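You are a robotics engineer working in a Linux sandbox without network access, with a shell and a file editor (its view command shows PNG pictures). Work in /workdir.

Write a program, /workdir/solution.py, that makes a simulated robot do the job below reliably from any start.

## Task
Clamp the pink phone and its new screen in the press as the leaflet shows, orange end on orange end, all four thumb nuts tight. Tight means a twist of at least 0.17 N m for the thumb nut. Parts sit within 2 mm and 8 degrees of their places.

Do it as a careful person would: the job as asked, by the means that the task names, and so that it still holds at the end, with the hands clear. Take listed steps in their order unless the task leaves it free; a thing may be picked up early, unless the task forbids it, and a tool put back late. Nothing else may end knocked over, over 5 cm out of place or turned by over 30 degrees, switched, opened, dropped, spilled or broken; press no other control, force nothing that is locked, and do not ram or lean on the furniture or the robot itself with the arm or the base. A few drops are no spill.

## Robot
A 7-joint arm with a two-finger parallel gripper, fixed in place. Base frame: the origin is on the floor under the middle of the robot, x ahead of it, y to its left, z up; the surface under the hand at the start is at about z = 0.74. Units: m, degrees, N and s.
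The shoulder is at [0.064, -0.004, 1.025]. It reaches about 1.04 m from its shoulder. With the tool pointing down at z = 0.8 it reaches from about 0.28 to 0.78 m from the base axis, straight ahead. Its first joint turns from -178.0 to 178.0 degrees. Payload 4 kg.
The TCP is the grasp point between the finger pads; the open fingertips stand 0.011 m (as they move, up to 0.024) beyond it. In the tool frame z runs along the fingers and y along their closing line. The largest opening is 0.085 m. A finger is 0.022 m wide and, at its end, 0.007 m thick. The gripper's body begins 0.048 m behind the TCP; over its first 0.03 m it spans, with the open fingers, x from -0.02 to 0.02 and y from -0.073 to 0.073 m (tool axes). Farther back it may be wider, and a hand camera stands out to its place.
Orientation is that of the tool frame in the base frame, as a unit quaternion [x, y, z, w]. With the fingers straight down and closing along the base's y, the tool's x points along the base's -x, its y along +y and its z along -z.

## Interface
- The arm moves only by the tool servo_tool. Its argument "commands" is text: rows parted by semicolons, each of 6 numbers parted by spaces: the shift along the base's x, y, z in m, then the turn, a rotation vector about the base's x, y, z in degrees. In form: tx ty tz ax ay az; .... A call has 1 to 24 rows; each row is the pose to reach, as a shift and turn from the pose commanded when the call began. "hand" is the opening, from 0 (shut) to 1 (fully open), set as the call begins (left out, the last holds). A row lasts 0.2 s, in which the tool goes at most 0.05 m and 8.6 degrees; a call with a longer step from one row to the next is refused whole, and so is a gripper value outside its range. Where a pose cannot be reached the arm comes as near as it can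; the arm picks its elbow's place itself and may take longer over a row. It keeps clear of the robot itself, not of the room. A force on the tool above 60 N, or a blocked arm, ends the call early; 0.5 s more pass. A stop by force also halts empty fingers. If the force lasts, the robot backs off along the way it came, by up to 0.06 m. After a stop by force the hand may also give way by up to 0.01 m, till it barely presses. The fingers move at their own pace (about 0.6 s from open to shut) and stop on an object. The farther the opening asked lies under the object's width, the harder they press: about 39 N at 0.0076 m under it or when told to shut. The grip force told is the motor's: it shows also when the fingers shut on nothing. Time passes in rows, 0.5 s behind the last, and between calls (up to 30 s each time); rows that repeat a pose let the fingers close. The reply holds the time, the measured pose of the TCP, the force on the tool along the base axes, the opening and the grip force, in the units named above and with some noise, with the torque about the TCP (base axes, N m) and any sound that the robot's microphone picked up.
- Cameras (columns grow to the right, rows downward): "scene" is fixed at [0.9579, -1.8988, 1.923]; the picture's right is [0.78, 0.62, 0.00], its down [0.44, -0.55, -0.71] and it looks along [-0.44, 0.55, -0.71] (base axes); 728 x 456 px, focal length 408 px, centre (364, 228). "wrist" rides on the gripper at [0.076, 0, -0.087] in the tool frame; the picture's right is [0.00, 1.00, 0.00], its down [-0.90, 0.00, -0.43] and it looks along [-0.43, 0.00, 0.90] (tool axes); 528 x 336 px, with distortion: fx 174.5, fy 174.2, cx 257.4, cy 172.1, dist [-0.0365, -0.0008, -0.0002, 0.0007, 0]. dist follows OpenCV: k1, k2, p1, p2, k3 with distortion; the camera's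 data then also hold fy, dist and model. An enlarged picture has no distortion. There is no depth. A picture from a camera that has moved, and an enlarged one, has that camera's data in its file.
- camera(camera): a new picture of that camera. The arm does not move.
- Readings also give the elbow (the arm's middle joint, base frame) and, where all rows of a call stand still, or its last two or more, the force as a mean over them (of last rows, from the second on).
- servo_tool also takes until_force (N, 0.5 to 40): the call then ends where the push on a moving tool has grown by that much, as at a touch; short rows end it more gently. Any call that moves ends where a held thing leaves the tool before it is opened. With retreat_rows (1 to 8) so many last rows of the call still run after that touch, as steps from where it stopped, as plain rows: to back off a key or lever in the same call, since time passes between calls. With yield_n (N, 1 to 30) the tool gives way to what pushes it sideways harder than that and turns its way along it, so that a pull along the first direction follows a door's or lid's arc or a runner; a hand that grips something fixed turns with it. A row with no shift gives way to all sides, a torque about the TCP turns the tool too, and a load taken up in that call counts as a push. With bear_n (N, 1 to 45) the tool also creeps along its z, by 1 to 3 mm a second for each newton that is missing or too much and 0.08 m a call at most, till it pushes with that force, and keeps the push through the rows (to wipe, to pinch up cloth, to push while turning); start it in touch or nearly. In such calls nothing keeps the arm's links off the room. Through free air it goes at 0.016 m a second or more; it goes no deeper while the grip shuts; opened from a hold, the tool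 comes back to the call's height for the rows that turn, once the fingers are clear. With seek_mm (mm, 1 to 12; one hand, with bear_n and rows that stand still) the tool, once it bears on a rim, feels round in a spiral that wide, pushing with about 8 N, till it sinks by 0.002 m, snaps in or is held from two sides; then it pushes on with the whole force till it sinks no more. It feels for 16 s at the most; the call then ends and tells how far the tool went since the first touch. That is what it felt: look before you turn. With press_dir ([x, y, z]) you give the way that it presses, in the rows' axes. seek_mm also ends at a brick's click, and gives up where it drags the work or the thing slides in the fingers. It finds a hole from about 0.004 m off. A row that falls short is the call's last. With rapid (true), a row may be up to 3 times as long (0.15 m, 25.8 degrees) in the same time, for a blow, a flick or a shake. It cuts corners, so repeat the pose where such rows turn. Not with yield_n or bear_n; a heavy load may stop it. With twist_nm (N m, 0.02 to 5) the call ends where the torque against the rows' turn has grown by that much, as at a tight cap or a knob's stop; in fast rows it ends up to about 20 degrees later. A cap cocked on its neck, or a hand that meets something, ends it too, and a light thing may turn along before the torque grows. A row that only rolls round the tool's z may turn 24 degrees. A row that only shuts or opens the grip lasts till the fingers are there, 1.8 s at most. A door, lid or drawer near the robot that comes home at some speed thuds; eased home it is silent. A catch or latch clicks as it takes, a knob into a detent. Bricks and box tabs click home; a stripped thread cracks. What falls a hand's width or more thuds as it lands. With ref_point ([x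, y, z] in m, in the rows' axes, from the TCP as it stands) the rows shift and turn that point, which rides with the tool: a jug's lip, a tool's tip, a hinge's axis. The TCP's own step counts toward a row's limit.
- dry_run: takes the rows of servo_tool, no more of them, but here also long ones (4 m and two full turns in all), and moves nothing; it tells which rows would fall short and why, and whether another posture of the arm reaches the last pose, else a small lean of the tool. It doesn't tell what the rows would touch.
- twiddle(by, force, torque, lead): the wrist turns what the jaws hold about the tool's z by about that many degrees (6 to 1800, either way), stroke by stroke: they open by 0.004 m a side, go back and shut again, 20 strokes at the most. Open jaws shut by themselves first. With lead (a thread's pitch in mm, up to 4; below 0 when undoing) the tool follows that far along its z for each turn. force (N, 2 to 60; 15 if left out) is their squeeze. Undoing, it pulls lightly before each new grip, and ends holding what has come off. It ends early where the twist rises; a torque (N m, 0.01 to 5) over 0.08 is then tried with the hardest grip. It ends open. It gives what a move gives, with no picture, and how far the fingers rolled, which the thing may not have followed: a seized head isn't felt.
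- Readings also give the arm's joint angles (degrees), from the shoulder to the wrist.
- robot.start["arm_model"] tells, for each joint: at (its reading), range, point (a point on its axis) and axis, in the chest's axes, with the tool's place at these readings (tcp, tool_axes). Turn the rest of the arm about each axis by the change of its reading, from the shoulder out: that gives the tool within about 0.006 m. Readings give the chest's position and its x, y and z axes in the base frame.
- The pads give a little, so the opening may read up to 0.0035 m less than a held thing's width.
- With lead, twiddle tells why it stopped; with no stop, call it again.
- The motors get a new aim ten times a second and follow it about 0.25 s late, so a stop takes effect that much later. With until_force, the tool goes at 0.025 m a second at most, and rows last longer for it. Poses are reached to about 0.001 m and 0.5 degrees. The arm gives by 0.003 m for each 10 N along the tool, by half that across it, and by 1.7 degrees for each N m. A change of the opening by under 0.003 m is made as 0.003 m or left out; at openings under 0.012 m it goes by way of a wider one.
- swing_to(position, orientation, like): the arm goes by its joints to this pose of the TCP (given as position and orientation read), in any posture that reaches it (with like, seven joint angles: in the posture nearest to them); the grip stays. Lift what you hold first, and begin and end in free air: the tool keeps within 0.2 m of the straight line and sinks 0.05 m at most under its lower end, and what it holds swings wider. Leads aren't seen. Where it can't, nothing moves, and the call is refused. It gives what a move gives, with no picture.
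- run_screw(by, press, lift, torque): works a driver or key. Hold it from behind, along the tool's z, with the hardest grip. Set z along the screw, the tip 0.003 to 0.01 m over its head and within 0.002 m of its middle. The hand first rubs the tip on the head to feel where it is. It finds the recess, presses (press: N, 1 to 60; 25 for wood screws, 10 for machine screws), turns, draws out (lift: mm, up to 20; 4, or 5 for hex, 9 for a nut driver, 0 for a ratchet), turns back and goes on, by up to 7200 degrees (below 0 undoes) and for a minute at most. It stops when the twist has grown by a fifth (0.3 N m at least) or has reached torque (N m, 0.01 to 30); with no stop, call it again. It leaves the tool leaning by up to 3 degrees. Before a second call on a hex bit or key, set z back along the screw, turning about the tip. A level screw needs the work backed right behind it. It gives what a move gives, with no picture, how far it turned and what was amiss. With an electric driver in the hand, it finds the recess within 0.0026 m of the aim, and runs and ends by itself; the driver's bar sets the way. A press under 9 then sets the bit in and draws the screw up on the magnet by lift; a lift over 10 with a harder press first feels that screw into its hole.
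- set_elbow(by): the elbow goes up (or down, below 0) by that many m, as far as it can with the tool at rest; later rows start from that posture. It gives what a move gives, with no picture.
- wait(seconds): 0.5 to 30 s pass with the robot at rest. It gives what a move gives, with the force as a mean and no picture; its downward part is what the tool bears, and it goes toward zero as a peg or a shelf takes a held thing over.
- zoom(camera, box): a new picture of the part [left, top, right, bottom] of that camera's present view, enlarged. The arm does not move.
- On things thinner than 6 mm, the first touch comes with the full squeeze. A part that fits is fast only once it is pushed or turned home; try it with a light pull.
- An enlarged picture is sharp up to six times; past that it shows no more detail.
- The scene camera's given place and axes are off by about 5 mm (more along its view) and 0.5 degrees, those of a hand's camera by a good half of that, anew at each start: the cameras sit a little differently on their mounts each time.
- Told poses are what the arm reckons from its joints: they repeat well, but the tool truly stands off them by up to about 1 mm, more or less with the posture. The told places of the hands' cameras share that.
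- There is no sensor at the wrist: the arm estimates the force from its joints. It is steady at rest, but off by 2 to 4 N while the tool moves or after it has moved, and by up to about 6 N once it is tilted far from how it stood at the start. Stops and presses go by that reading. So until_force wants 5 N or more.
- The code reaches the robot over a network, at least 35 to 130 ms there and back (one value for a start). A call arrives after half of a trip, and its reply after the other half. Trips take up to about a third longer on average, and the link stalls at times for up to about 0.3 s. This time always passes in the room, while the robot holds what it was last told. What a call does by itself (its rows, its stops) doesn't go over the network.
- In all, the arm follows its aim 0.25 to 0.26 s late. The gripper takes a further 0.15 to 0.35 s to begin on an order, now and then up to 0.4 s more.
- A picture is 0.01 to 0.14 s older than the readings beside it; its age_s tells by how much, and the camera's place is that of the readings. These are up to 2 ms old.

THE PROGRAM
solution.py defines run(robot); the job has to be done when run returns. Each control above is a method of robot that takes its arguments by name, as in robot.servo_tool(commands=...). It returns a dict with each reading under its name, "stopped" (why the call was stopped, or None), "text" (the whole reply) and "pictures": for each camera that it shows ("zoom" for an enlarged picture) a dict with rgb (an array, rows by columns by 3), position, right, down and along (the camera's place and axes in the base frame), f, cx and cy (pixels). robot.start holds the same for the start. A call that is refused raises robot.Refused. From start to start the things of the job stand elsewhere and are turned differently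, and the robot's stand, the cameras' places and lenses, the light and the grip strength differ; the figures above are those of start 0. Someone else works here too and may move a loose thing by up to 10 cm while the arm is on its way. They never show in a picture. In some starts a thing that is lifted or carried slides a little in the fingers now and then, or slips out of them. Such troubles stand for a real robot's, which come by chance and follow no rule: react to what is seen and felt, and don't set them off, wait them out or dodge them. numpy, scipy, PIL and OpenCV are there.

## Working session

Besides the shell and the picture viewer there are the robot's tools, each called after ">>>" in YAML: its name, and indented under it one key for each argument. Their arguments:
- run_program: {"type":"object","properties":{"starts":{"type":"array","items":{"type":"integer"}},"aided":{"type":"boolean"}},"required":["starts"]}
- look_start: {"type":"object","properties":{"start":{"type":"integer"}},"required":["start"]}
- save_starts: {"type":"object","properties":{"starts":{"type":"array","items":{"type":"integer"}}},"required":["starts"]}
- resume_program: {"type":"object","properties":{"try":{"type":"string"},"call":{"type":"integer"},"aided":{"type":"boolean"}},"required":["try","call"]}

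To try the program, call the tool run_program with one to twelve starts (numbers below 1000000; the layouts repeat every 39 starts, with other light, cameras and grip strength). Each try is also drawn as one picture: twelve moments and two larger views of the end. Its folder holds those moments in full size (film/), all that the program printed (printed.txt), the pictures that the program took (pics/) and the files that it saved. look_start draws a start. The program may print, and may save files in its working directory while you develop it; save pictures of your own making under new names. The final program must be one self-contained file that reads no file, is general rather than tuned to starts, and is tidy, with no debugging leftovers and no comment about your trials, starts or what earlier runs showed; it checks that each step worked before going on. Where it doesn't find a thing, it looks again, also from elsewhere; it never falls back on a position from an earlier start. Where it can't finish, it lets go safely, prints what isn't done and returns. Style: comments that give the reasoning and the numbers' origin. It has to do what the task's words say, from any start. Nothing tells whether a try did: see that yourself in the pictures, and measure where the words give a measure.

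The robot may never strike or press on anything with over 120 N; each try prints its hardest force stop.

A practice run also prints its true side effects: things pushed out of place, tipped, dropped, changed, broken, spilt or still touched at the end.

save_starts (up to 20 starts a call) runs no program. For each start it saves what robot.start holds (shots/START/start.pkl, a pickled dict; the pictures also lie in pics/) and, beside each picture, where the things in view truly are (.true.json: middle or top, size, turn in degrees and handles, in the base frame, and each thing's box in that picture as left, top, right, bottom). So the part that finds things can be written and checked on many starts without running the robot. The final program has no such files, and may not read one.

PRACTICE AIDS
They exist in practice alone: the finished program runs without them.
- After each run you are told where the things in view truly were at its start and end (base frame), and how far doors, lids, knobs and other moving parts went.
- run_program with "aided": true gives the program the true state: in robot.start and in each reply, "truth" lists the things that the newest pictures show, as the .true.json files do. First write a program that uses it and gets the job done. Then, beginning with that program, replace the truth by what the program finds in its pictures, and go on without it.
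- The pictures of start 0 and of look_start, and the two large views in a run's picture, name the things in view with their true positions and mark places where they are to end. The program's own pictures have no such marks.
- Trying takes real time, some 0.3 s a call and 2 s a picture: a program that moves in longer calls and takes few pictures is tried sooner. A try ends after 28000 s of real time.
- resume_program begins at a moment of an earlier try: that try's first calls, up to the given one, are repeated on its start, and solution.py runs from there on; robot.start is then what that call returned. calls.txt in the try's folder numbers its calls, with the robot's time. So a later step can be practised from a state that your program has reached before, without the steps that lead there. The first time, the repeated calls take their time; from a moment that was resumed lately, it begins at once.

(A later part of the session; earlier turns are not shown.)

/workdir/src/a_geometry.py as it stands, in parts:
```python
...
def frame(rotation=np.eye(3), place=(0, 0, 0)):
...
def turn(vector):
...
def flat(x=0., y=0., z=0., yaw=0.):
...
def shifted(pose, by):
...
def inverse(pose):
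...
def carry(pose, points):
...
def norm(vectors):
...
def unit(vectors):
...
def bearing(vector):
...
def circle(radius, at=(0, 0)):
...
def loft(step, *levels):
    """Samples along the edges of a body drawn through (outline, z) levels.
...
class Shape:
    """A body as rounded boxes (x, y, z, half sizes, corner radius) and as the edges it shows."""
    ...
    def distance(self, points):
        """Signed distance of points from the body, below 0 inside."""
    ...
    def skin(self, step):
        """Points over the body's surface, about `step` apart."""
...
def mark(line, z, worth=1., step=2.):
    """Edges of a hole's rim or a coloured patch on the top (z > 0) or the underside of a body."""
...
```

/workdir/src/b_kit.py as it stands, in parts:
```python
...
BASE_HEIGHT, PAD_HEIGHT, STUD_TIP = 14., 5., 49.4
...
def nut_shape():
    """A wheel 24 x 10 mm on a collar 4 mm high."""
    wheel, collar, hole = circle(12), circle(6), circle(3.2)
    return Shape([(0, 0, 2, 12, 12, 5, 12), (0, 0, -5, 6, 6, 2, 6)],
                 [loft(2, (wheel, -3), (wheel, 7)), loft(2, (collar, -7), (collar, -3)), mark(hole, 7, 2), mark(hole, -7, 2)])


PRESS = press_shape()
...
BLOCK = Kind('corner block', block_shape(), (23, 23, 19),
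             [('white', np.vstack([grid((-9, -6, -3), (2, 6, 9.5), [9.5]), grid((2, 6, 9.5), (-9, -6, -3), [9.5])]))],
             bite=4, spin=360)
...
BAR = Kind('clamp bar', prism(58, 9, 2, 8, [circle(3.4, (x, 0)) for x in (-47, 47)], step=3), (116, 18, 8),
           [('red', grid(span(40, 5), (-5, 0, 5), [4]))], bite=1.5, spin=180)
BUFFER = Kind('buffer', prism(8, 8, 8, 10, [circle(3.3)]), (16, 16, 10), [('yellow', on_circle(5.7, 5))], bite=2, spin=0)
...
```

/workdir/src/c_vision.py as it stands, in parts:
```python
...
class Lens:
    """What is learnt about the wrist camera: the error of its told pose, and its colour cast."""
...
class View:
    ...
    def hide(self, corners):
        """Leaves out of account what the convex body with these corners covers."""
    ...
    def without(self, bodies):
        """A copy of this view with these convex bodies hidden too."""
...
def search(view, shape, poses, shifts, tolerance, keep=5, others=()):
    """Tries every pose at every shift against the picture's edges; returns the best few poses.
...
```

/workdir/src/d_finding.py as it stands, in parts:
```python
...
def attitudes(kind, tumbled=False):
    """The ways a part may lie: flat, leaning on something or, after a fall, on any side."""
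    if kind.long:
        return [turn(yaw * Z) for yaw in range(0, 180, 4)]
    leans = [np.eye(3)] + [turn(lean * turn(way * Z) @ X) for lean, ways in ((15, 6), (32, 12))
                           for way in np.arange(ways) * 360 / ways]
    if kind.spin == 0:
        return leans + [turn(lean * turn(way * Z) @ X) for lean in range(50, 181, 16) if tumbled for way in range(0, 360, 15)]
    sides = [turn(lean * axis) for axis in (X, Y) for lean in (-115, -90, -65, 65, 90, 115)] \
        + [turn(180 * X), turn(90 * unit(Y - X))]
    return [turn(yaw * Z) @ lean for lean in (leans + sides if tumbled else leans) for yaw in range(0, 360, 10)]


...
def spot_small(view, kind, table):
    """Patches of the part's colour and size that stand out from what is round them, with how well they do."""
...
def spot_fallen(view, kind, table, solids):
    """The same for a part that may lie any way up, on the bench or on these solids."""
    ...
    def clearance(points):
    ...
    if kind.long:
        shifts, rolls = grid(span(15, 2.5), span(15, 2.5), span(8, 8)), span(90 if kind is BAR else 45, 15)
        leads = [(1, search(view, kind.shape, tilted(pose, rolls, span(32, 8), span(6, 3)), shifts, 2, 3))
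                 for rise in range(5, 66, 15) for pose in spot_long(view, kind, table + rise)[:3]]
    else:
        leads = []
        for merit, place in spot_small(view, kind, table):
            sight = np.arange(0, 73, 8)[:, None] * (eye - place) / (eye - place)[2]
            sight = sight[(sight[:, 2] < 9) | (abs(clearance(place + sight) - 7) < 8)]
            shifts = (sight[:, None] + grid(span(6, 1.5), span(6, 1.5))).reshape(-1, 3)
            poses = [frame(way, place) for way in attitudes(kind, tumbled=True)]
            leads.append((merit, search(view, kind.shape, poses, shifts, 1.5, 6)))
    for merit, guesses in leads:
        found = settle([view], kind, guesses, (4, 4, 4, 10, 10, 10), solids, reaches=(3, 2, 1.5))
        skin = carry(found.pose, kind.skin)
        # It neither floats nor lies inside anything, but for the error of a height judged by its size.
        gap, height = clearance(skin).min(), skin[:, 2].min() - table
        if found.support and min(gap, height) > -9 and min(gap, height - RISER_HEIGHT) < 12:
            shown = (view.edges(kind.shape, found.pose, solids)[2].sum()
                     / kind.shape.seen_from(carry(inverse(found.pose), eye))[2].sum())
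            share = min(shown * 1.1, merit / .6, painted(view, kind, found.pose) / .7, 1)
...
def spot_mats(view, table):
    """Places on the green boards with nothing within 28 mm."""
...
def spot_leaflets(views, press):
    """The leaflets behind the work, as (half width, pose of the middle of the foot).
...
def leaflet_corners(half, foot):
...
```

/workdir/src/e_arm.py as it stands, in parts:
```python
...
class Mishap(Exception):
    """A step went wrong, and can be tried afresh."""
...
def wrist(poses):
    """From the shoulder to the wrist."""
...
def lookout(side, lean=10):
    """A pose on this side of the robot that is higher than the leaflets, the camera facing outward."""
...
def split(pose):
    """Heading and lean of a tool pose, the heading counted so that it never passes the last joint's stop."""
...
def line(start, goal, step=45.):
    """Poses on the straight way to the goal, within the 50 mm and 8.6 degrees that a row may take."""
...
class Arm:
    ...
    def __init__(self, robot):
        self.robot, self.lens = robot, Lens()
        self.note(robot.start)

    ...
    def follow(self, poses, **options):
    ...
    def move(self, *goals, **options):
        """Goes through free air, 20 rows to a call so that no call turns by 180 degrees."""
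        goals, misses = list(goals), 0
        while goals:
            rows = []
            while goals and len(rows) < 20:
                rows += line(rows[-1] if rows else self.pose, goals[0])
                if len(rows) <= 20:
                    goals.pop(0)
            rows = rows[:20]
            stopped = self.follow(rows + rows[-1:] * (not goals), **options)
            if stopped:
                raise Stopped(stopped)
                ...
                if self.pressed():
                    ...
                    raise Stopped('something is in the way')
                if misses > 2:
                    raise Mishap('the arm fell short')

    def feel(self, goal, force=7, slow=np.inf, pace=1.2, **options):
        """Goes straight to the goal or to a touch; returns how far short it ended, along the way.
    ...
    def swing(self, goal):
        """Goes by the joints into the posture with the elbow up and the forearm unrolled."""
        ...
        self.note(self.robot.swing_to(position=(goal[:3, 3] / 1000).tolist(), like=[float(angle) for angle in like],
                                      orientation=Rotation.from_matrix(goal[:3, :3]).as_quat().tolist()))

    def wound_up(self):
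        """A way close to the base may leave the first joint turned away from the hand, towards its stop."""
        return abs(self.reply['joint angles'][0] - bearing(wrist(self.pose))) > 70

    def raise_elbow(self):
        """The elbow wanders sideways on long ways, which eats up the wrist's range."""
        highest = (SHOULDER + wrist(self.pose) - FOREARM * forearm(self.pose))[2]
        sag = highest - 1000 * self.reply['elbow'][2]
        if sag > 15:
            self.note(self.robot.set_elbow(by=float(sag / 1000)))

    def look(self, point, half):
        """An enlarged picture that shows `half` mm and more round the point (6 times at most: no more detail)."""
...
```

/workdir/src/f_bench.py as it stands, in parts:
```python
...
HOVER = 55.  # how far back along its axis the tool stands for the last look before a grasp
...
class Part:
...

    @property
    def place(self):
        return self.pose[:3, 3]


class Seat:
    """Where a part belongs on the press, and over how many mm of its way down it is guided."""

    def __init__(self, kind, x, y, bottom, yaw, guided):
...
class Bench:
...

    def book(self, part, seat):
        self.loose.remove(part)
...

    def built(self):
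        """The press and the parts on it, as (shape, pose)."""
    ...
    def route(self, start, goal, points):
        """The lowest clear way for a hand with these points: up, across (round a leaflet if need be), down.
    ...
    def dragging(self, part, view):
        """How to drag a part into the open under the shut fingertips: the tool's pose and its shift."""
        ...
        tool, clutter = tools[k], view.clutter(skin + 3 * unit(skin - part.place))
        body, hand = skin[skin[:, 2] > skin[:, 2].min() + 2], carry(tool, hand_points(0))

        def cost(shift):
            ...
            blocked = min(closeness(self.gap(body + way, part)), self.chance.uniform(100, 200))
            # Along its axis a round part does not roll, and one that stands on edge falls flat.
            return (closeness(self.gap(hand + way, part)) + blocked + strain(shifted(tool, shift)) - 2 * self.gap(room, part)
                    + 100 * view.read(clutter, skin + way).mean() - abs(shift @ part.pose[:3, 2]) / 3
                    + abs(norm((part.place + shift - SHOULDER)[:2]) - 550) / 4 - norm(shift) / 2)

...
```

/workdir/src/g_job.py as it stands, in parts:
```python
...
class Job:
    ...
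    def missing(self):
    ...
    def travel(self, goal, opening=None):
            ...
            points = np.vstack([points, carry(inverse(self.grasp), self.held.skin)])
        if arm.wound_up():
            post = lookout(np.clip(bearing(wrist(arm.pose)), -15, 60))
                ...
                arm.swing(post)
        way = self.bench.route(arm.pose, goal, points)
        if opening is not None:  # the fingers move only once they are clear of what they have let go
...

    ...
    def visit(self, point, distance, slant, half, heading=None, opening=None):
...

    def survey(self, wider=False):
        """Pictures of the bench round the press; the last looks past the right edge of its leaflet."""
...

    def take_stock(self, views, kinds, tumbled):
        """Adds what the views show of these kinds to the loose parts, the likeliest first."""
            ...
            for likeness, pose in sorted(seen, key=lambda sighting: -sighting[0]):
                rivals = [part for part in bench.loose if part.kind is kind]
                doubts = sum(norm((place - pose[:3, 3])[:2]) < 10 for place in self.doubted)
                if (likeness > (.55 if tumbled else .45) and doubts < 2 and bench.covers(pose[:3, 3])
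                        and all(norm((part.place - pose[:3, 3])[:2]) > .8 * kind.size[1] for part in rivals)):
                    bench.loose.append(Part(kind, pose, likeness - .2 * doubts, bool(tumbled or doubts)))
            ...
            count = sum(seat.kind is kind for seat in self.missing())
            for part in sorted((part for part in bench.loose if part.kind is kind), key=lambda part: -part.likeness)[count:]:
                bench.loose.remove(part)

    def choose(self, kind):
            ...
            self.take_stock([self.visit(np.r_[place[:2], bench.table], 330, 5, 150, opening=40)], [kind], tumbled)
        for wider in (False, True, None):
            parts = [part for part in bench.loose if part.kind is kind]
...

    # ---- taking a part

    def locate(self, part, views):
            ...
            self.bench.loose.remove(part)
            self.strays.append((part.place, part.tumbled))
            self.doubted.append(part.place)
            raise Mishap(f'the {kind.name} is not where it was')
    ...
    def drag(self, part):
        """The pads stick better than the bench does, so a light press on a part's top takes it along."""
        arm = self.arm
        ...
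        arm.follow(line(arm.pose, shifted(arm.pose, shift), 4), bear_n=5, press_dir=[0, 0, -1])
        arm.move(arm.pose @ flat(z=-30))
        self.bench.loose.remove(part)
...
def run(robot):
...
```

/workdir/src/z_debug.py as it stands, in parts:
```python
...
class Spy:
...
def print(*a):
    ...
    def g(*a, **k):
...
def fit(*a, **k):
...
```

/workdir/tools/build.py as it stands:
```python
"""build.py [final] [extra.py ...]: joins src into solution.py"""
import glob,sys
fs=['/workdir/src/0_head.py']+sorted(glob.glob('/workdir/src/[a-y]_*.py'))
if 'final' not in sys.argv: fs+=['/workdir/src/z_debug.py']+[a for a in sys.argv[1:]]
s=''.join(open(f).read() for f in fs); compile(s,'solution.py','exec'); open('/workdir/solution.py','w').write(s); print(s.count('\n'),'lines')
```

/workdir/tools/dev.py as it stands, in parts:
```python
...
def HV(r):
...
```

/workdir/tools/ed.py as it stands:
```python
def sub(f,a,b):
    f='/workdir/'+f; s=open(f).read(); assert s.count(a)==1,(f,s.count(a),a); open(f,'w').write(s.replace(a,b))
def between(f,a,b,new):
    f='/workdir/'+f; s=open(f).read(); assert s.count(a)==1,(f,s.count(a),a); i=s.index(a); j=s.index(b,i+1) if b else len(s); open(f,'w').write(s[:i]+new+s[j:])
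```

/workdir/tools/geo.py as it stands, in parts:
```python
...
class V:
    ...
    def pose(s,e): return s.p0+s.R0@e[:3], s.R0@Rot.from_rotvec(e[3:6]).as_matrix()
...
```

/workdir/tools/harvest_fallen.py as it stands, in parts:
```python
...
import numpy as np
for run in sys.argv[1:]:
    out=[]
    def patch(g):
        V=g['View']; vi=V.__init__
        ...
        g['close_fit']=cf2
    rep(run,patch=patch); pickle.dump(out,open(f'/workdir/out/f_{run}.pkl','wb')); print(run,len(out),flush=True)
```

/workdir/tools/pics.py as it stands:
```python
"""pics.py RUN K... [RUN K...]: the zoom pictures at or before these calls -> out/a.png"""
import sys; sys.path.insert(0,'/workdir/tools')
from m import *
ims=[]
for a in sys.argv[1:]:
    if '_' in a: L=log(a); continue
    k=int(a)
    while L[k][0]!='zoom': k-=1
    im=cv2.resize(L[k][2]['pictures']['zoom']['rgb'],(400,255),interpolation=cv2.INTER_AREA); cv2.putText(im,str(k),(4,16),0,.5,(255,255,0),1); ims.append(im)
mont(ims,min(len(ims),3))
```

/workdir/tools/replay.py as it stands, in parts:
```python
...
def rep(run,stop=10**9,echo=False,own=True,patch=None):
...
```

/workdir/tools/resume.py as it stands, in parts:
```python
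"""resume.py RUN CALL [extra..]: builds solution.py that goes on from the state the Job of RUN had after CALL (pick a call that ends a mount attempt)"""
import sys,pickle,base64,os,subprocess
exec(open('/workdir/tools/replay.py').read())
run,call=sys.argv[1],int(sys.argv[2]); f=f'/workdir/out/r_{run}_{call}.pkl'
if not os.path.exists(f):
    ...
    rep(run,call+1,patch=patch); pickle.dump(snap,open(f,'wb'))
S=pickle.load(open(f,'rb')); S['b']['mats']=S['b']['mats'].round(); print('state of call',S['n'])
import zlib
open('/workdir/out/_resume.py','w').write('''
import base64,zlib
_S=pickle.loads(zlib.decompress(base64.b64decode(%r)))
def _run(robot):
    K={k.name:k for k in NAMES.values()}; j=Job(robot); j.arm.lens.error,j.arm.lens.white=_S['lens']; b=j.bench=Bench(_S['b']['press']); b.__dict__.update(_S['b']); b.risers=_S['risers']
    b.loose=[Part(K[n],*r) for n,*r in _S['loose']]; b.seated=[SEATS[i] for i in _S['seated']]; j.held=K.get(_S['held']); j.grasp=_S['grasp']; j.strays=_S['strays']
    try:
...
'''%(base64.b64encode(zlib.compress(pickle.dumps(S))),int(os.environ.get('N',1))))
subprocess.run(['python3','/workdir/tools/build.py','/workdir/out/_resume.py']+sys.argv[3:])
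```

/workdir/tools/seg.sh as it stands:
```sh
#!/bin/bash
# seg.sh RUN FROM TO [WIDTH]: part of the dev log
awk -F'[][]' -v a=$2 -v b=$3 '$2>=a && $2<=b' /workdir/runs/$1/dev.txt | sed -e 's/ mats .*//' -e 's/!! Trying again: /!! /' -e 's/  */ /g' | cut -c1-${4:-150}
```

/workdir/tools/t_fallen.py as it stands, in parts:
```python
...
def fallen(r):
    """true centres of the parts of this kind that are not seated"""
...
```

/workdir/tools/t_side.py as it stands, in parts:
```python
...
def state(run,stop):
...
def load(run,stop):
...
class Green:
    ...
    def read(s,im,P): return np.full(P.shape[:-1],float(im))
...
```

View /workdir/out/a.png

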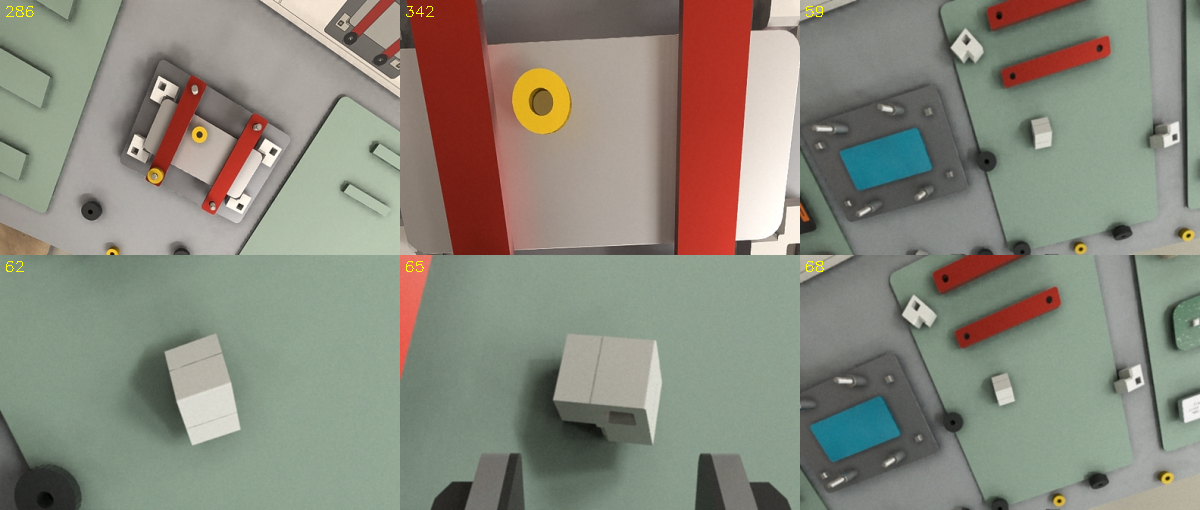

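```bash
cd /workdir && tools/seg.sh 023_start23 373 478 130| grep -v -E "press \[|stock"; python3 tools/calls.py 023_start23 452-477 | cut -c1-200 | grep -v "servo 1 " | tail -12; python3 tools/pics.py 023_start23 380 392 402 451 468 474
```

```text
[373] !! CHAOS drop thumb nut.
[373] !! The thumb nut has slipped out.
[380] locate thumb nut 1 0.69 raw z 0.00 tilt 131.42 err [1.1 0.5 1. ] tilt 131/132
[382] locate thumb nut 2 0.67 raw z 0.00 tilt 131.66 err [1.1 0.4 0.4] tilt 132/132
[385] took thumb nut lean 12 pitch 120 [-2.12 0. 12.92] 23.80 18.90 [ 48 53 19 80 -5 46 -78]
[389] !! the thumb nut has to be taken anew.
[392] !! the thumb nut is not where it was.
[398] locate thumb nut 1 0.95 raw z 2.42 tilt 3.33 err [ 1. 0.5 -4.9] tilt 0/180
[400] locate thumb nut 2 0.70 raw z 1.16 tilt 3.17 err [ 0.9 0.4 -4.9] tilt 0/180
[402] locate thumb nut 2 0.73 raw z 0.00 tilt 9.96 err [ 0.8 1.7 -2. ] tilt 10/180
[406] took thumb nut lean 10 pitch 0 [ 0.56 0. 21.59] 24.10 19.20 [ 10 48 -13 92 0 40 81]
[408] hand kept [-0.27 1.11 -0.07] [0.1 1.5 0. ] 0.52 -1 | slid [ 1.71 1.08 -3.01] [ -0.1 -28.4 -0.1] 0.65 13 err [ 2.3 1.3 -0.4] 
[413] !! the thumb nut has to be taken anew.
[416] locate thumb nut 1 0.88 raw z 2.39 tilt 4.19 err [ 1.1 0.4 -4.9] tilt 0/180
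[418] locate thumb nut 2 0.78 raw z 1.82 tilt 0.94 err [ 0.9 -0.1 -4.9] tilt 0/180
[421] took thumb nut lean 1 pitch 0 [ 0.84 0. 23.19] 24.10 19.20 [25 56 -4 70 4 54 41]
[423] hand kept [-0.43 0.9 -0.54] [-0. -1.1 -0. ] 0.55 -1 | slid [ 0.34 1.01 -1.57] [-0.4 -0.4 0. ] 0.60 9 err [0.4 0.9 3.1] tilt 
[428] !! the thumb nut has to be taken anew.
[431] locate thumb nut 1 0.91 raw z 2.44 tilt 4.43 err [ 1.8 0.6 -4.9] tilt 0/180
[433] locate thumb nut 2 0.73 raw z 1.27 tilt 2.26 err [ 1.6 0.4 -4.9] tilt 0/180
[436] took thumb nut lean 0 pitch 0 [ 0.11 0. 23.59] 23.00 17.40 [24 56 -6 70 6 54 45]
[438] hand kept [-1.26 1.03 -0.49] [ 0.2 -0.9 0. ] 0.53 -7 | slid [-1.64 0.96 0.03] [-0.1 -9.4 -0.3] 0.48 -6 err [-0.4 1.3 4.4] ti
[443] !! the thumb nut has to be taken anew.
[446] locate thumb nut 1 0.91 raw z 2.46 tilt 4.08 err [ 1.1 0. -4.9] tilt 0/180
[448] locate thumb nut 2 0.78 raw z 1.54 tilt 0.46 err [ 1. -0.4 -4.9] tilt 0/180
[450] locate thumb nut 2 0.75 raw z 0.00 tilt 4.01 err [ 1. 0.5 -2.8] tilt 4/180
[453] took thumb nut lean 4 pitch 0 [-0.05 0. 21.29] 24.10 18.80 [ 18 56 -15 71 10 53 69]
[455] hand kept [0.02 1.04 0.03] [-0.2 -0.4 -0. ] 0.53 1 | slid [-0. 1.04 0.06] [-1.9 -0.6 0.1] 0.55 4 err [0.4 0.6 2.5] tilt 0/17
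[458] set_in True [-0.08 0.34 -0.68] [-0.03 0.05 -0.15] F [-1.1, 1.4, 0.8]
[459] twiddle 900.00 6 [512.5 450.8 823.4] [-1.2, 0.8, -0.9]
[461] stopped twiddle the grip shut on nothing
[461] twiddle 50.00 1 [513.4 451.5 830.9] [0.6, 0.0, -0.7]
[462] twiddle 900.00 6 [512.8 449.6 831.5] [-0.3, 0.1, -0.2]
[463] twiddle 900.00 6 [513.1 451.5 831. ] [0.1, -1.0, -0.4]
[464] twiddle 900.00 6 [513.8 450.6 831.6] [0.4, -1.1, -0.7]
[465] twiddle 900.00 6 [512.1 451.5 832.4] [-0.1, 0.3, -0.4]
[465] !! the thumb nut has not come tight.
[468] locate thumb nut 1 0.84 raw z 0.00 tilt 4.10 err [ 0.9 0.2 -2.7] tilt 4/180
[470] locate thumb nut 2 0.76 raw z 0.00 tilt 2.85 err [ 1.1 0.6 -3.3] tilt 3/180
[474] stopped twiddle it has come off its thread and is still held
[474] twiddle -200.00 2 [511.4 451.3 826.1] [0.4, -1.0, -2.4]
[474] took thumb nut lean 3 pitch 0 [ 1.55 0. 25.48] 23.00 28.70 [ 30 61 -41 59 41 71 160]
[477] !! the arm fell short.
463 twidd 1 {'by': 900, 'lead': 1, 'torque': 0.34} -> [513, 452, 831] j [57, 57, 30, 58, -27, 70, -161] F [0, -1, 0] w22.0 
464 twidd 1 {'by': 900, 'lead': 1, 'torque': 0.238} -> [514, 451, 832] j [57, 57, 30, 59, -27, 69, -161] F [0, -1, -1] w22.0 
465 twidd 1 {'by': 900, 'lead': 1, 'torque': 0.238} -> [512, 452, 832] j [58, 57, 31, 59, -27, 69, -162] F [0, 0, 0] w22.0 
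466 servo 2 [0, 0, 32, 0, 0, 0] -> [512, 451, 864] j [58, 55, 32, 57, -26, 72, -162] F [0, 1, -1] w22.0 
467 servo 12 [-36, 66, 53, -1, 1, 72] -> [476, 518, 917] j [56, 57, 17, 39, -14, 86, -105] F [0, -1, -2] w33.1 
469 servo 14 [38, -61, -41, -3, 3, 76] -> [514, 456, 876] j [48, 57, 4, 46, 0, 80, -29] F [-1, 0, -2] w33.1 
471 servo 6 [-3, -4, 0, 3, -2, 12] -> [510, 453, 876] j [46, 52, 1, 56, 2, 70, -18] F [0, 0, -1] w33.1 
472 servo 12 [3, -1, -55, 0, 0, 0] -> [514, 451, 820] j [46, 56, 1, 59, 2, 64, -19] F [0, 0, -1] w33.1 
474 twidd 1 {'by': -1200, 'lead': -1, 'force': 40} -> [511, 451, 826] j [30, 61, -41, 59, 41, 71, 160] F [0, -1, -2] w23.0 
475 servo 20 [78, -168, 21, -4, 2, 145] -> [526, 421, 847] j [19, 81, -96, 60, 88, 100, 175] F [0, 0, -2] w23.0 ['(row 5: joint 7 at its end (1 is at the shoulder); short by 0.004 m and 4.0 degrees)']
476 servo 20 [67, -146, -49, -2, 2, 126] -> [526, 421, 847] j [19, 81, -96, 59, 88, 100, 175] F [0, 0, -2] w23.0 ['(row 1: joint 7 at its end (1 is at the shoulder); short by 0.009 m and 7.0 degrees)'
477 servo 18 [67, -146, -50, -2, 2, 126] -> [526, 421, 847] j [19, 81, -96, 59, 88, 100, 175] F [0, 0, -2] w23.0 ['(row 1: joint 7 at its end (1 is at the shoulder); short by 0.01 m and 7.0 degrees)']
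```

View /workdir/out/a.png

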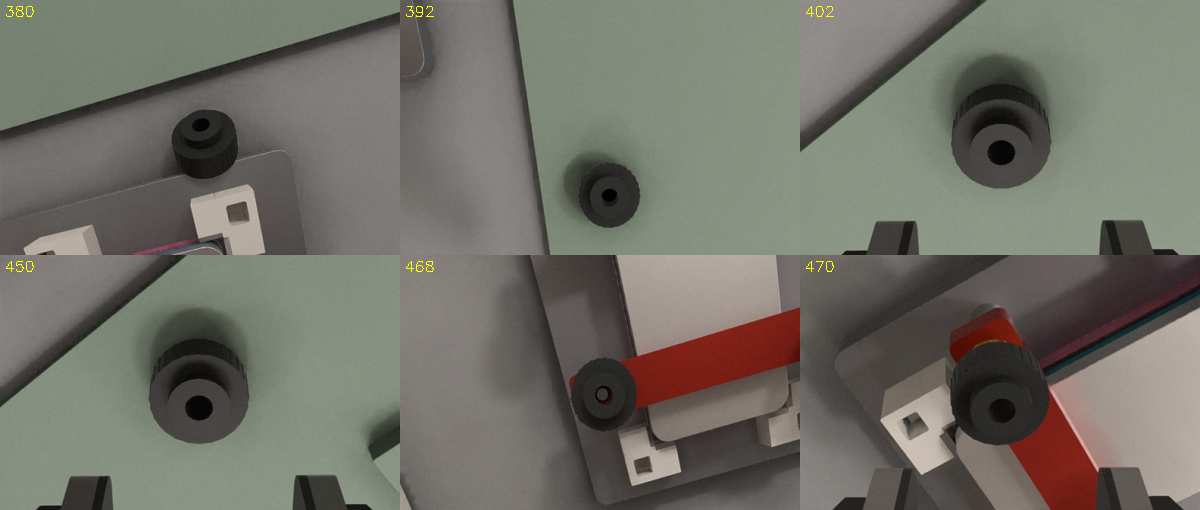

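```bash
cd /workdir; python3 - <<'E'
exec(open('tools/ed.py').read())
sub('src/d_finding.py',"turn(90 * unit(Y - X))","turn(90 * unit(X - Y))")
between('src/e_arm.py','    def wound_up(self):','    def raise_elbow(self):','''    def wound_up(self):
        """Ways close to the base, or with the wrist stretched, may leave the shoulder or the forearm turned half round."""
        angles = self.reply['joint angles']
        return self.cramped or abs(angles[0] - bearing(wrist(self.pose))) > 70 or abs(angles[4]) > 110

    def unroll(self):
        """Turning a nut leaves the last joint so near a stop that the heading does not tell which one."""
        roll = self.reply['joint angles'][6]
        if abs(roll) > 150:
            self.follow([shifted(self.pose, 15 * Z) @ flat(yaw=np.sign(roll) * by) for by in np.r_[0:57:8, 56]])

''')
sub('src/e_arm.py',"""                if misses > 2:
""","""                if misses > 2:
                    self.cramped = True
""")
sub('src/e_arm.py',"""        self.robot, self.lens = robot, Lens()
""","""        self.robot, self.lens, self.cramped = robot, Lens(), False
""")
sub('src/e_arm.py',"""                                      orientation=Rotation.from_matrix(goal[:3, :3]).as_quat().tolist()))
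""","""                                      orientation=Rotation.from_matrix(goal[:3, :3]).as_quat().tolist()))
        self.cramped = False
""")
between('src/g_job.py',"        if arm.wound_up():","        way = self.bench.route(arm.pose, goal, points)","""        arm.unroll()
        if arm.wound_up():
            post = lookout(np.clip(bearing(wrist(arm.pose)), -15, 60))
            with suppress(Mishap):  # it may well fall short sideways; only the height matters for a swing
                arm.move(*self.bench.route(arm.pose, frame(arm.pose[:3, :3], post[:3, 3]), points))
            if arm.pose[2, 3] > post[2, 3] - 30:
                arm.swing(post)
""")
E
export OMP_NUM_THREADS=1; (python3 tools/harvest_fallen.py 023_start{23,24,25,26} > out/hf1.txt 2>&1 &) ; python3 - <<'E'
import re
s=open('/workdir/tools/harvest_fallen.py').read()
s=s.replace("for run in sys.argv[1:]:\n","for run in sys.argv[1:]:\n    run,*stop=run.split(':')\n").replace("rep(run,patch=patch)","rep(run,int(stop[0]) if stop else 10**9,patch=patch)")
open('/workdir/tools/harvest_fallen.py','w').write(s)
E
timeout 570 python3 tools/harvest_fallen.py 023_start19:356 023_start20:412 023_start21 023_start27:72; cat out/hf1.txt
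```

```text
023_start19 15
023_start20 24
023_start21 8
023_start27 5
023_start23 31
023_start24 29
```

```bash
cd /workdir && cat > /tmp/t.py <<'E'
__name__='x'; exec(open('/workdir/tools/t_fallen.py').read())
def nut(rc,h=4):
    wheel, collar, hole = circle(12), circle(rc), circle(3.2)
    return Shape([(0, 0, h/2, 12, 12, 7-h/2, 12), (0, 0, h/2-7, rc, rc, h/2, rc)],[loft(2, (wheel, h-7), (wheel, 7)), loft(2, (collar, -7), (collar, h-7)), mark(hole, 7, 2), mark(hole, -7, 2)])
R=[r for r in F if r['run']=='023_start23' and r['tag']=='close' and r['n'] in(402,418,450)]
for h in (3,4,5):
  print(h,[(rc,round(np.mean([fit(HV(r),nut(rc,h),frame(turn(180*X),np.r_[r['near'][:2,3],r['press'][2,3]-2]),(3,3,3,3,3,3)).support for r in R]),2)) for rc in (6,6.5,7,7.5)])
for r in F:
    if r['tag']=='wide' and (r['run'],r['n']) in(('023_start19',286),('023_start20',348)):
        v=HV(r)[0]; table=r['press'][2,3]-14; k=BUFFER
        print(fallen(r),[(round(m,2),p.round()) for m,p in spot_small(v,k,table)])
        v=v.without([carry(r['press']@p,k.skin) for n,p in r['seated'] if n==k.name])
        _s=settle
        def settle(*a,**kw):
            f=_s(*a,**kw); print('  settle',f.support,None if f.pose is None else f.pose[:3,3],[g[:3,3].round() for g in a[2]][:3]); return f
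        print([(l,p[:3,3]) for l,p in spot_fallen(v,k,table,built(r))]); settle=_s
E
python3 /tmp/t.py; tools/seg.sh 023_start25 249 302 120| grep -v -E "press \[|stock"; python3 tools/pics.py 023_start25 256 259 268 285 023_start19 98 023_start20 146
```

```text
3 [(6, np.float64(0.63)), (6.5, np.float64(0.62)), (7, np.float64(0.62)), (7.5, np.float64(0.75))]
4 [(6, np.float64(0.67)), (6.5, np.float64(0.65)), (7, np.float64(0.65)), (7.5, np.float64(0.8))]
5 [(6, np.float64(0.57)), (6.5, np.float64(0.56)), (7, np.float64(0.57)), (7.5, np.float64(0.72))]
[(array([400., 318., 745.]), 0), (array([598., 283., 784.]), 0)] [(np.float32(0.93), array([597., 282., 747.])), (np.float32(0.75), array([529., 306., 747.])), (np.float32(0.46), array([410., 320., 747.]))]
  settle 0.0 [597.37 281.9  754.92] [array([597., 282., 755.]), array([597., 283., 755.]), array([599., 282., 755.])]
  settle 0.9211034147554443 [402.3  317.58 747.73] [array([410., 324., 747.]), array([410., 324., 747.]), array([404., 318., 747.])]
[(np.float64(0.6197070234126842), array([402.3 , 317.58, 747.73]))]
[(array([496., 557., 745.]), 0), (array([283., 392., 745.]), 0), (array([429., 483., 784.]), 0)] [(np.float32(0.96), array([493., 556., 746.])), (np.float32(0.94), array([425., 483., 746.])), (np.float32(0.74), array([369., 451., 746.]))]
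  settle 0.9170753698882508 [494.45 556.15 746.03] [array([495., 556., 746.]), array([495., 556., 746.]), array([495., 556., 746.])]
  settle 0.0 [426.79 483.08 754.45] [array([427., 483., 754.]), array([428., 482., 754.]), array([428., 482., 754.])]
[(np.float64(0.9170753698882508), array([494.45, 556.15, 746.03]))]
[249] !! CHAOS drop buffer.
[249] !! The buffer has slipped out.
[256] locate buffer 1 0.94 raw z 0.00 tilt 90.93 err [-0.9 0.8 3.8] tilt 89/90
[258] locate buffer 2 0.87 raw z 0.00 tilt 90.87 err [-0.9 0.9 1.1] tilt 89/90
[263] !! the fingers missed the buffer.
[267] locate buffer 1 0.94 raw z 0.00 tilt 91.25 err [-1.1 0.9 3.5] tilt 89/90
[269] locate buffer 2 0.88 raw z 0.00 tilt 88.95 err [-1.2 1. 1.1] tilt 89/90
[272] took buffer lean 18 pitch 80 [ 0.99 -0. 25.94] 13.20 24.80 [34 45 -1 97 24 25 65]
[273] stopped servo_tool stopped in row 3: the held thing left the tool; the commanded pose is now the measured one
[273] !! stopped in row 3: the held thing left the tool; the commanded pose is now the measured one.
[273] !! The buffer has slipped out.
[280] locate buffer 1 0.94 raw z 0.00 tilt 88.15 err [-0.8 1. 5.2] tilt 88/90
[283] locate buffer 2 0.67 raw z 0.00 tilt 86.16 err [-0.8 0.8 5.7] tilt 86/90
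[289] !! the fingers missed the buffer.
[292] locate buffer 1 0.94 raw z 0.00 tilt 90.81 err [-0.3 0.3 4.5] tilt 89/90
[294] locate buffer 2 0.82 raw z 0.00 tilt 89.98 err [-0.2 0.3 0.2] tilt 90/90
[300] !! the fingers missed the buffer.
```

View /workdir/out/a.png

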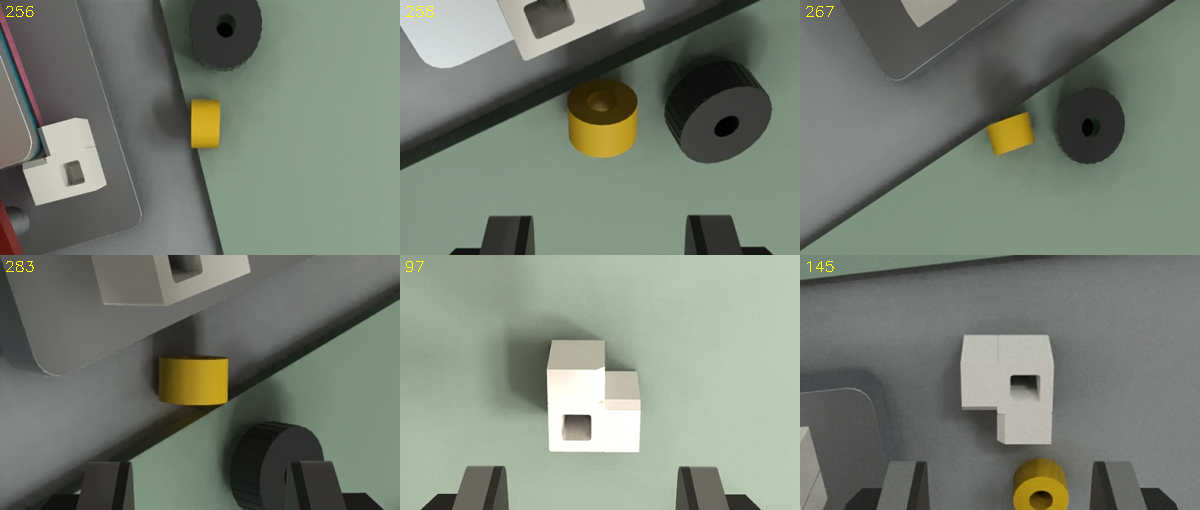

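```bash
cd /workdir && sed -i 's/for h in (3,4,5)/for h in (3.5,4,4.5)/; s/for rc in (6,6.5,7,7.5)/for rc in (7.3,7.5,7.7,8,8.3)/; /^for r in F:/,$d; s/round(np.mean(\(.*\)),2))/round(float(np.mean(\1)),2))/' /tmp/t.py && python3 /tmp/t.py; tools/seg.sh 023_start19 95 112 110; tools/seg.sh 023_start20 72 125 110 | grep -v stock; tools/seg.sh 023_start24 55 72 110;  tools/seg.sh 023_start24 195 215 110; tools/seg.sh 023_start26 355 445 190 | grep -E -A1 "took|hand"|grep -v press | tail -12
```

```text
3.5 [(7.3, 0.73), (7.5, 0.8), (7.7, 0.76), (8, 0.65), (8.3, 0.62)]
4 [(7.3, 0.74), (7.5, 0.8), (7.7, 0.77), (8, 0.64), (8.3, 0.63)]
4.5 [(7.3, 0.71), (7.5, 0.77), (7.7, 0.73), (8, 0.61), (8.3, 0.6)]
[95] locate corner block 1 0.89 raw z 1.19 tilt 4.10 err [0.8 0. 0.4] tilt 0/0
[97] locate corner block 2 0.85 raw z 0.47 tilt 0.09 err [0.7 0.3 0.4] tilt 0/0
[102] !! the fingers missed the corner block.
[105] !! the corner block is not where it was.
[108] stock [(block,83,-31,-142),(block,88,257,-83)]
[111] locate corner block 1 0.89 raw z 1.45 tilt 6.16 err [1.1 0.3 0.4] tilt 0/0
[76] locate corner block 1 0.68 raw z 0.00 tilt 87.46 err [-1.3 0.4 2.1] tilt 87/90
[78] locate corner block 2 0.52 raw z 0.00 tilt 87.40 err [-1.1 0.4 0.5] tilt 87/90
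[80] locate corner block 2 0.53 raw z 0.00 tilt 89.94 err [-1.1 0.1 0.2] tilt 90/90
[83] took corner block lean 30 pitch 80 [ 1.26 0. 22.89] 25.60 19.70 [ 66 49 18 100 36 21 10]
[89] !! the corner block has to be taken anew.
[92] locate corner block 1 0.91 raw z 0.00 tilt 88.17 err [-1.8 1.4 1.5] tilt 88/90
[96] locate corner block 2 0.67 raw z 0.00 tilt 89.11 err [-1.2 -0.5 1.9] tilt 89/90
[99] locate corner block 2 0.75 raw z 0.00 tilt 90.10 err [-1.5 0.1 0.4] tilt 90/90
[102] took corner block lean 20 pitch 70 [ 1.29 -0. 17.45] 22.70 19.50 [ 38 67 18 49 -26 85 -21]
[108] !! the corner block has to be taken anew.
[111] locate corner block 1 0.85 raw z 0.00 tilt 92.43 err [-1.7 0.9 3.3] tilt 92/90
[115] locate corner block 2 0.77 raw z 0.00 tilt 90.12 err [-1.1 0. 1. ] tilt 90/90
[118] took corner block lean 50 pitch 40 [ 0.11 0. 19.99] 22.70 20.00 [ 11 53 -10 126 38 -44 7]
[124] !! the corner block has to be taken anew.
[57] stock [(block,87,276,-18),(block,87,333,-38),(block,81,-80,-129),(block,84,144,20)]
[60] locate corner block 1 0.81 raw z 1.31 tilt 3.35 err [ 0.1 -0.6 0.5] tilt 0/180
[63] locate corner block 2 0.90 raw z 0.00 tilt 179.66 err [ 0.3 -0.6 0.5] tilt 180/180
[66] locate corner block 2 0.82 raw z 0.00 tilt 178.31 err [ 0.3 -0.9 3.3] tilt 178/180
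[70] !! the fingers missed the corner block.
[197] stock [(creen,84,-16,-4)]
[200] locate screen 1 0.82 raw z 0.00 tilt 8.39 err [ 3.2 -2.2 6.9] tilt 8/4
[202] locate screen 2 0.68 raw z 0.00 tilt 3.41 err [ 1. -0.6 2. ] tilt 3/4
[207] !! the fingers missed the screen.
[210] locate screen 1 0.81 raw z 0.00 tilt 8.96 err [ 2.3 -1.3 2.7] tilt 9/4
[212] locate screen 2 0.73 raw z 0.00 tilt 3.89 err [ 1. -0.3 1.1] tilt 4/4
[215] took screen lean 3 pitch 5 [-8.02 0. 16.17] 58.10 17.80 [ 63 48 26 89 -24 47 -73]
--
[388] took thumb nut lean 25 pitch 25 [ 0.88 -0. 22.06] 24.00 19.10 [20 74 -3 34 0 48 8]
[392] !! the thumb nut has to be taken anew.
--
[400] took thumb nut lean 0 pitch 0 [ 0.73 0. 19.42] 24.00 18.80 [ 26 64 19 52 -18 66 -79]
[402] hand kept [-0.58 -1.14 -0.41] [-0. -0.4 0. ] 0.90 37 | slid [-0.37 -1.15 -0.7 ] [ 0. -0.2 -0. ] 0.91 41 err [-0.4 -1. -0.5] tilt 1/1
--
[420] took thumb nut lean 0 pitch 0 [-0.48 -0. 19.63] 23.60 18.90 [ 44 73 16 30 -16 78 -104]
[422] hand kept [-0.24 -0.89 -0.34] [ 0. -0.1 -0. ] 0.88 38 | slid [-0.01 -0.9 -0.66] [ 0.1 0.2 -0.1] 0.89 40 err [-65.6 27.9 -19.3] tilt 0/0
--
[440] took thumb nut lean 15 pitch 15 [-0.18 -0. 21.51] 23.60 19.40 [12 73 -9 32 0 63 34]
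[444] !! the thumb nut has to be taken anew.
```

```bash
cd /workdir && python3 - <<'E'
exec(open('tools/ed.py').read())
sub('src/b_kit.py','"""A wheel 24 x 10 mm on a collar 4 mm high."""','"""A wheel 24 x 10 mm on a collar 15 x 4 mm."""')
sub('src/b_kit.py',"circle(12), circle(6), circle(3.2)","circle(12), circle(7.5), circle(3.2)")
sub('src/b_kit.py',"(0, 0, -5, 6, 6, 2, 6)","(0, 0, -5, 7.5, 7.5, 2, 7.5)")
sub('src/d_finding.py',"""            sight = sight[(sight[:, 2] < 9) | (abs(clearance(place + sight) - 7) < 8)]
""","""            gaps = clearance(place + sight)
            sight = sight[(gaps > 0) & ((sight[:, 2] < 9) | (gaps < 15))]
""")
sub('src/d_finding.py',"""            leads.append((merit, search(view, kind.shape, poses, shifts, 1.5, 6)))
""","""            if len(shifts):
                leads.append((merit, search(view, kind.shape, poses, shifts, 1.5, 6)))
""")
between('src/g_job.py',"    def survey(self, wider=False):","    def take_stock(",'''    def tour(self, tiles, half):
        """Pictures of the bench round these places in the press's frame."""
        press = self.bench.press
        return [self.visit(carry(press, (*tile, -BASE_HEIGHT)), 380, 12, half, bearing(press[:3, 0]) + 270, opening=40)
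                for tile in tiles]

    def survey(self):
        """Takes stock of the bench round the press; the last picture looks past the right edge of its leaflet."""
        bench = self.bench
        views = self.tour([(-170, 60), (-170, -125), (60, -125), (60, 60), (280, -125), (280, 60), (330, 230)], 150)
        if not bench.leaflets_seen:
            leaflets = spot_leaflets(views, bench.press)
            bench.leaflets_seen = leaflets
            bench.leaflets = leaflets or bench.leaflets
            for view in views:
                for leaflet in leaflets:
                    view.hide(leaflet_corners(*leaflet))
        bench.mats = np.vstack([spot_mats(view, bench.table) for view in views])
        bench.loose = []
        self.take_stock(views, {seat.kind for seat in self.missing()}, tumbled=False)

''')
between('src/g_job.py',"        for wider in (False, True, None):","    # ---- taking a part",'''        if not bench.stock(kind):
            self.survey()
        if not bench.stock(kind):  # further out, from other places, and lying any way up
            tiles = [(-190, 150), (-190, -40), (-60, -200), (170, -200), (60, -30), (380, -30), (280, 260)]
            self.take_stock(self.tour(tiles, 190), [kind], tumbled=True)
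        if not bench.stock(kind):
            raise Mishap(f'no {kind.name} is in sight')
        return max(bench.stock(kind), key=lambda part: part.likeness + part.tumbled - .6 * len(part.missed))

''')
sub('src/g_job.py',"""                rivals = [part for part in bench.loose if part.kind is kind]
""","")
sub('src/g_job.py',"for part in rivals)):","for part in bench.stock(kind))):")
sub('src/g_job.py',"sorted((part for part in bench.loose if part.kind is kind), key=","sorted(bench.stock(kind), key=")
sub('src/f_bench.py',"""    def book(self, part, seat):""","""    def stock(self, kind):
        return [part for part in self.loose if part.kind is kind]

    def book(self, part, seat):""")
sub('src/g_job.py',"""            self.strays.append((part.place, part.tumbled))
            self.doubted""","""            on_press = PRESS.distance(carry(inverse(self.bench.press), part.place)) < 0  # it was taken to lie on the bench
            self.strays.append((part.place, part.tumbled or on_press))
            self.doubted""")
# tipping over
sub('src/f_bench.py',"""    @property
    def place(self):
        return self.pose[:3, 3]
""","""    @property
    def place(self):
        return self.pose[:3, 3]

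    def teetering(self):
        \"\"\"Whether it stands so that no pad can get at its lower side: a bar on edge, a block on its notch.\"\"\"
        return abs(self.pose[2, 1]) > .8 if self.kind is BAR else self.kind is BLOCK and self.pose[2, :2].min() > .5
""")
sub('src/f_bench.py',"""            # Along its axis a round part does not roll, and one that stands on edge falls flat.
""","")
sub('src/f_bench.py',"- abs(shift @ part.pose[:3, 2]) / 3","- abs(shift @ best) / 2")
sub('src/f_bench.py',"""        body, hand = skin[skin""","""        # Along its axis a round part does not roll and a bar on edge tips over; a block tips across it.
        best = np.cross(Z, part.pose[:3, 2]) if part.kind is BLOCK else part.pose[:3, 2]
        body, hand = skin[skin""")
between('src/g_job.py','''        """The pads stick better''',"        arm.move(arm.pose @ flat(z=-30))",'''        """Gets a part out of an awkward place. The pads stick better than the bench, so a light press takes it along."""
        arm = self.arm
        tool, shift = self.bench.dragging(part, self.visit(part.place, 330, 5, 150))
        self.travel(tool @ flat(z=-HOVER), opening=0)
        arm.feel(tool @ flat(z=10), force=5, slow=28)
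        if part.teetering():  # pushed at its top, it falls on a flat side
            top, shift = arm.pose, 20 * unit(shift)
            arm.move(shifted(top, 6 * Z), shifted(top, 6 * Z - 1.4 * shift))
            arm.feel(shifted(top, -4 * Z - 1.4 * shift), force=5)
            arm.feel(shifted(arm.pose, 2 * shift), force=6, pace=2)
        else:
            arm.follow(line(arm.pose, shifted(arm.pose, shift), 4), bear_n=5, press_dir=[0, 0, -1])
''')
E
export OMP_NUM_THREADS=1; cat out/hf1.txt | tail -2; (timeout 550 python3 tools/t_fallen.py close small > out/ws.txt &); timeout 550 python3 tools/t_fallen.py wide small | grep -v "^11 308"| cut -c1-75; sleep 20; awk '{t=$4; sub("t","",t); u=$(NF-1); sub("t","",u); d=t-u; if(d<0)d=-d; if($3 ~ /uffer/ && d>90) d=180-d; if(d<0)d=-d; if (d>12 || $0 ~ / 0\.[0-5][0-9] /) print}' out/ws.txt | grep -v "b nut"; grep "b nut" out/ws.txt | awk '{t=$5; sub("t","",t); u=$(NF-1); sub("t","",u); d=t-u; if(d<0)d=-d; if (d>12 || $0 ~ / 0\.[0-5][0-9] /) print}'; wc -l out/ws.txt
```

```text
023_start24 29
023_start25 31
11 75 block t0 z23 0.87(1,1,t4) 0.81(3,5,t1) 0.59(1,0,t12) 5s
12 109 block t90 z11 0.80(1,7,t83) 0.55(X) 0.51(X) 5s
13 270 uffer t0 z5 0.92(2,1,t176) 0.88(2,-3,t7) 0s
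14 91 block t45 z29 0.84(1,1,t44) 0.75(X) 0.68(X) 7s
14 297 uffer t0 z5 0.84(1,9,t99) 0.78(1,2,t175) 1s
17 75 block t0 z24 0.86(1,4,t5) 0.76(X) 0.65(X) 5s
4 57 block t20 z13 0.84(2,6,t20) 0.64(10,-2,t92) 0.60(X) 5s
4 253 uffer t90 z21 0.90(2,0,t12) 0.87(1,2,t96) 0s
4 268 uffer t180 z19 0.96(1,1,t178) 0.94(3,-5,t168) 0s
4 399 b nut t0 z21 0.58(2,10,t29) 0.56(X) 0.38(X) 1s
4 427 b nut t39 z10 0.70(1,5,t41) 0.63(X) 0.62(X) 2s
7 92 block t0 z9 0.87(2,3,t5) 0.73(0,-2,t7) 0.10(X) 2s
7 257 uffer t0 z5 0.89(1,2,t174) 0.85(1,9,t99) 0s
7 363 uffer t90 z7 0.67(4,17,t102) 0s
19 57 block t0 z9 0.86(1,2,t16) 0.84(1,2,t1) 0.82(2,-2,t3) 3s
19 108 block t0 z14 0.89(1,-1,t172) 0.74(X) 0.67(X) 4s
19 286 uffer t0 z5 0.91(1,-3,t170) 0.62(2,3,t174) 0s
20 73 block t0 z10 0.96(2,3,t90) 0.81(2,3,t8) 0.79(2,2,t1) 4s
20 156 block t0 z10 0.82(1,3,t178) 0.78(2,1,t5) 0.54(X) 5s
20 348 uffer t0 z6 0.92(2,1,t178) 0.88(1,-4,t169) 0s
21 74 block t0 z10 0.82(1,3,t90) 0.79(1,1,t2) 0.00(X) 3s
23 74 block t0 z29 0.89(1,1,t2) 0.59(X) 0.44(X) 3s
23 286 uffer t180 z5 0.98(1,1,t177) 0s
23 377 b nut t132 z14 0.90(1,0,t1) 0.87(1,1,t131) 0.62(X) 2s
23 395 b nut t180 z12 0.93(2,0,t178) 0.66(X) 0.59(X) 2s
24 57 block t0 z9 0.85(3,-1,t12) 0.84(2,-1,t2) 0.64(16,10,t117) 5s
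24 302 uffer t0 z5 0.98(2,1,t176) 0.96(2,-0,t161) 0.81(2,-0,t106) 1s
24 439 b nut t34 z10 0.89(2,-1,t34) 0.89(X) 0.62(X) 2s
25 59 block t0 z9 0.85(1,4,t7) 0.85(0,4,t2) 0.79(1,5,t9) 3s
25 253 uffer t0 z5 0.96(0,2,t176) 0.91(1,-2,t178) 0.87(1,4,t82) 0s
25 437 b nut t90 z12 0.92(1,3,t1) 0.68(1,-1,t90) 0.61(X) 2s
27 59 block t0 z8 0.84(2,-1,t94) 0.82(1,5,t3) 0.63(3,5,t19) 6s
27 68 block t90 z14 0.97(2,5,t90) 0.84(1,3,t2) 0.70(X) 5s
14 97 block t45 z29 2 near [0. 1. 1.] 0.51 [-0.5  0.5 -0.4] t45 2s
19 105 block t0 z14 1 near [21. 52.  0.] 0.00 [20.7 52.3  0.4] t0 1s
19 354 uffer t0 z44 1 near [  0.  -0. -37.] 0.00 [  0.4  -0.  -37.1] t12 0s
20 153 block t0 z10 1 near [48. 36. -0.] 0.02 [39.5 43.5 -0. ] t90 1s
24 60 block t180 z14 1 near [ 2. -2. -1.] 0.81 [ 0.6 -0.8  1.8] t3 1s
13 352 b nut t90 z12 1 near [-198.  -36.   24.] 0.43 [-203.7  -31.5   25.5] t95 1s
4 402 b nut t0 z21 1 near [-31. -32. -12.] 0.46 [-29.  -23.7 -18.1] t91 0s
4 432 b nut t39 z10 2 near [-0.  1.  2.] 0.58 [0.1 1.  0.4] t39 1s
23 392 b nut t180 z12 1 near [14. 16.  5.] 0.26 [ 6.2  8.6 13.5] t66 0s
101 out/ws.txt
```

```bash
cd /workdir && python3 - <<'E'
s=open('tools/resume.py').read()
a=s.index("run,call=sys.argv"); b=s.index("import zlib")
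body=s[a:b].replace("run,call=sys.argv[1],int(sys.argv[2]); f=","f=").replace("print('state of call',S['n'])","print(run,'state of call',S['n']); S['pos']=pickle.load(open(f'/workdir/runs/{run}/log.pkl','rb'))[call][2]['position']; return S")
s=s[:a]+"def state(run,call):\n"+''.join('    '+l+'\n' for l in body.splitlines())+"S=[state(a.split(':')[0],int(a.split(':')[1])) for a in sys.argv[1:] if ':' in a]\n"+s[b:]
s=s.replace("_S=pickle.loads","_SS=pickle.loads").replace("def _run(robot):\n","def _run(robot):\n    _S=min(_SS,key=lambda s:norm(np.subtract(s['pos'],robot.start['position'])))\n").replace("+sys.argv[3:]","+[a for a in sys.argv[1:] if ':' not in a]").replace("resume.py RUN CALL","resume.py RUN:CALL ...")
open('tools/resume.py','w').write(s)
E
export OMP_NUM_THREADS=1; (python3 tools/resume.py 023_start27:55 023_start23:373 023_start21:104 >/dev/null &); python3 tools/resume.py 021_start11:244 021_start17:172; sleep 45; N=2 python3 tools/resume.py 023_start27:55 023_start23:373 023_start21:104 021_start11:244 021_start17:172
```

```text
1825 lines
021_start11 state of call 244
021_start17 state of call 172
1825 lines
023_start27 state of call 55
023_start23 state of call 373
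023_start21 state of call 104
021_start11 state of call 244
021_start17 state of call 172
```

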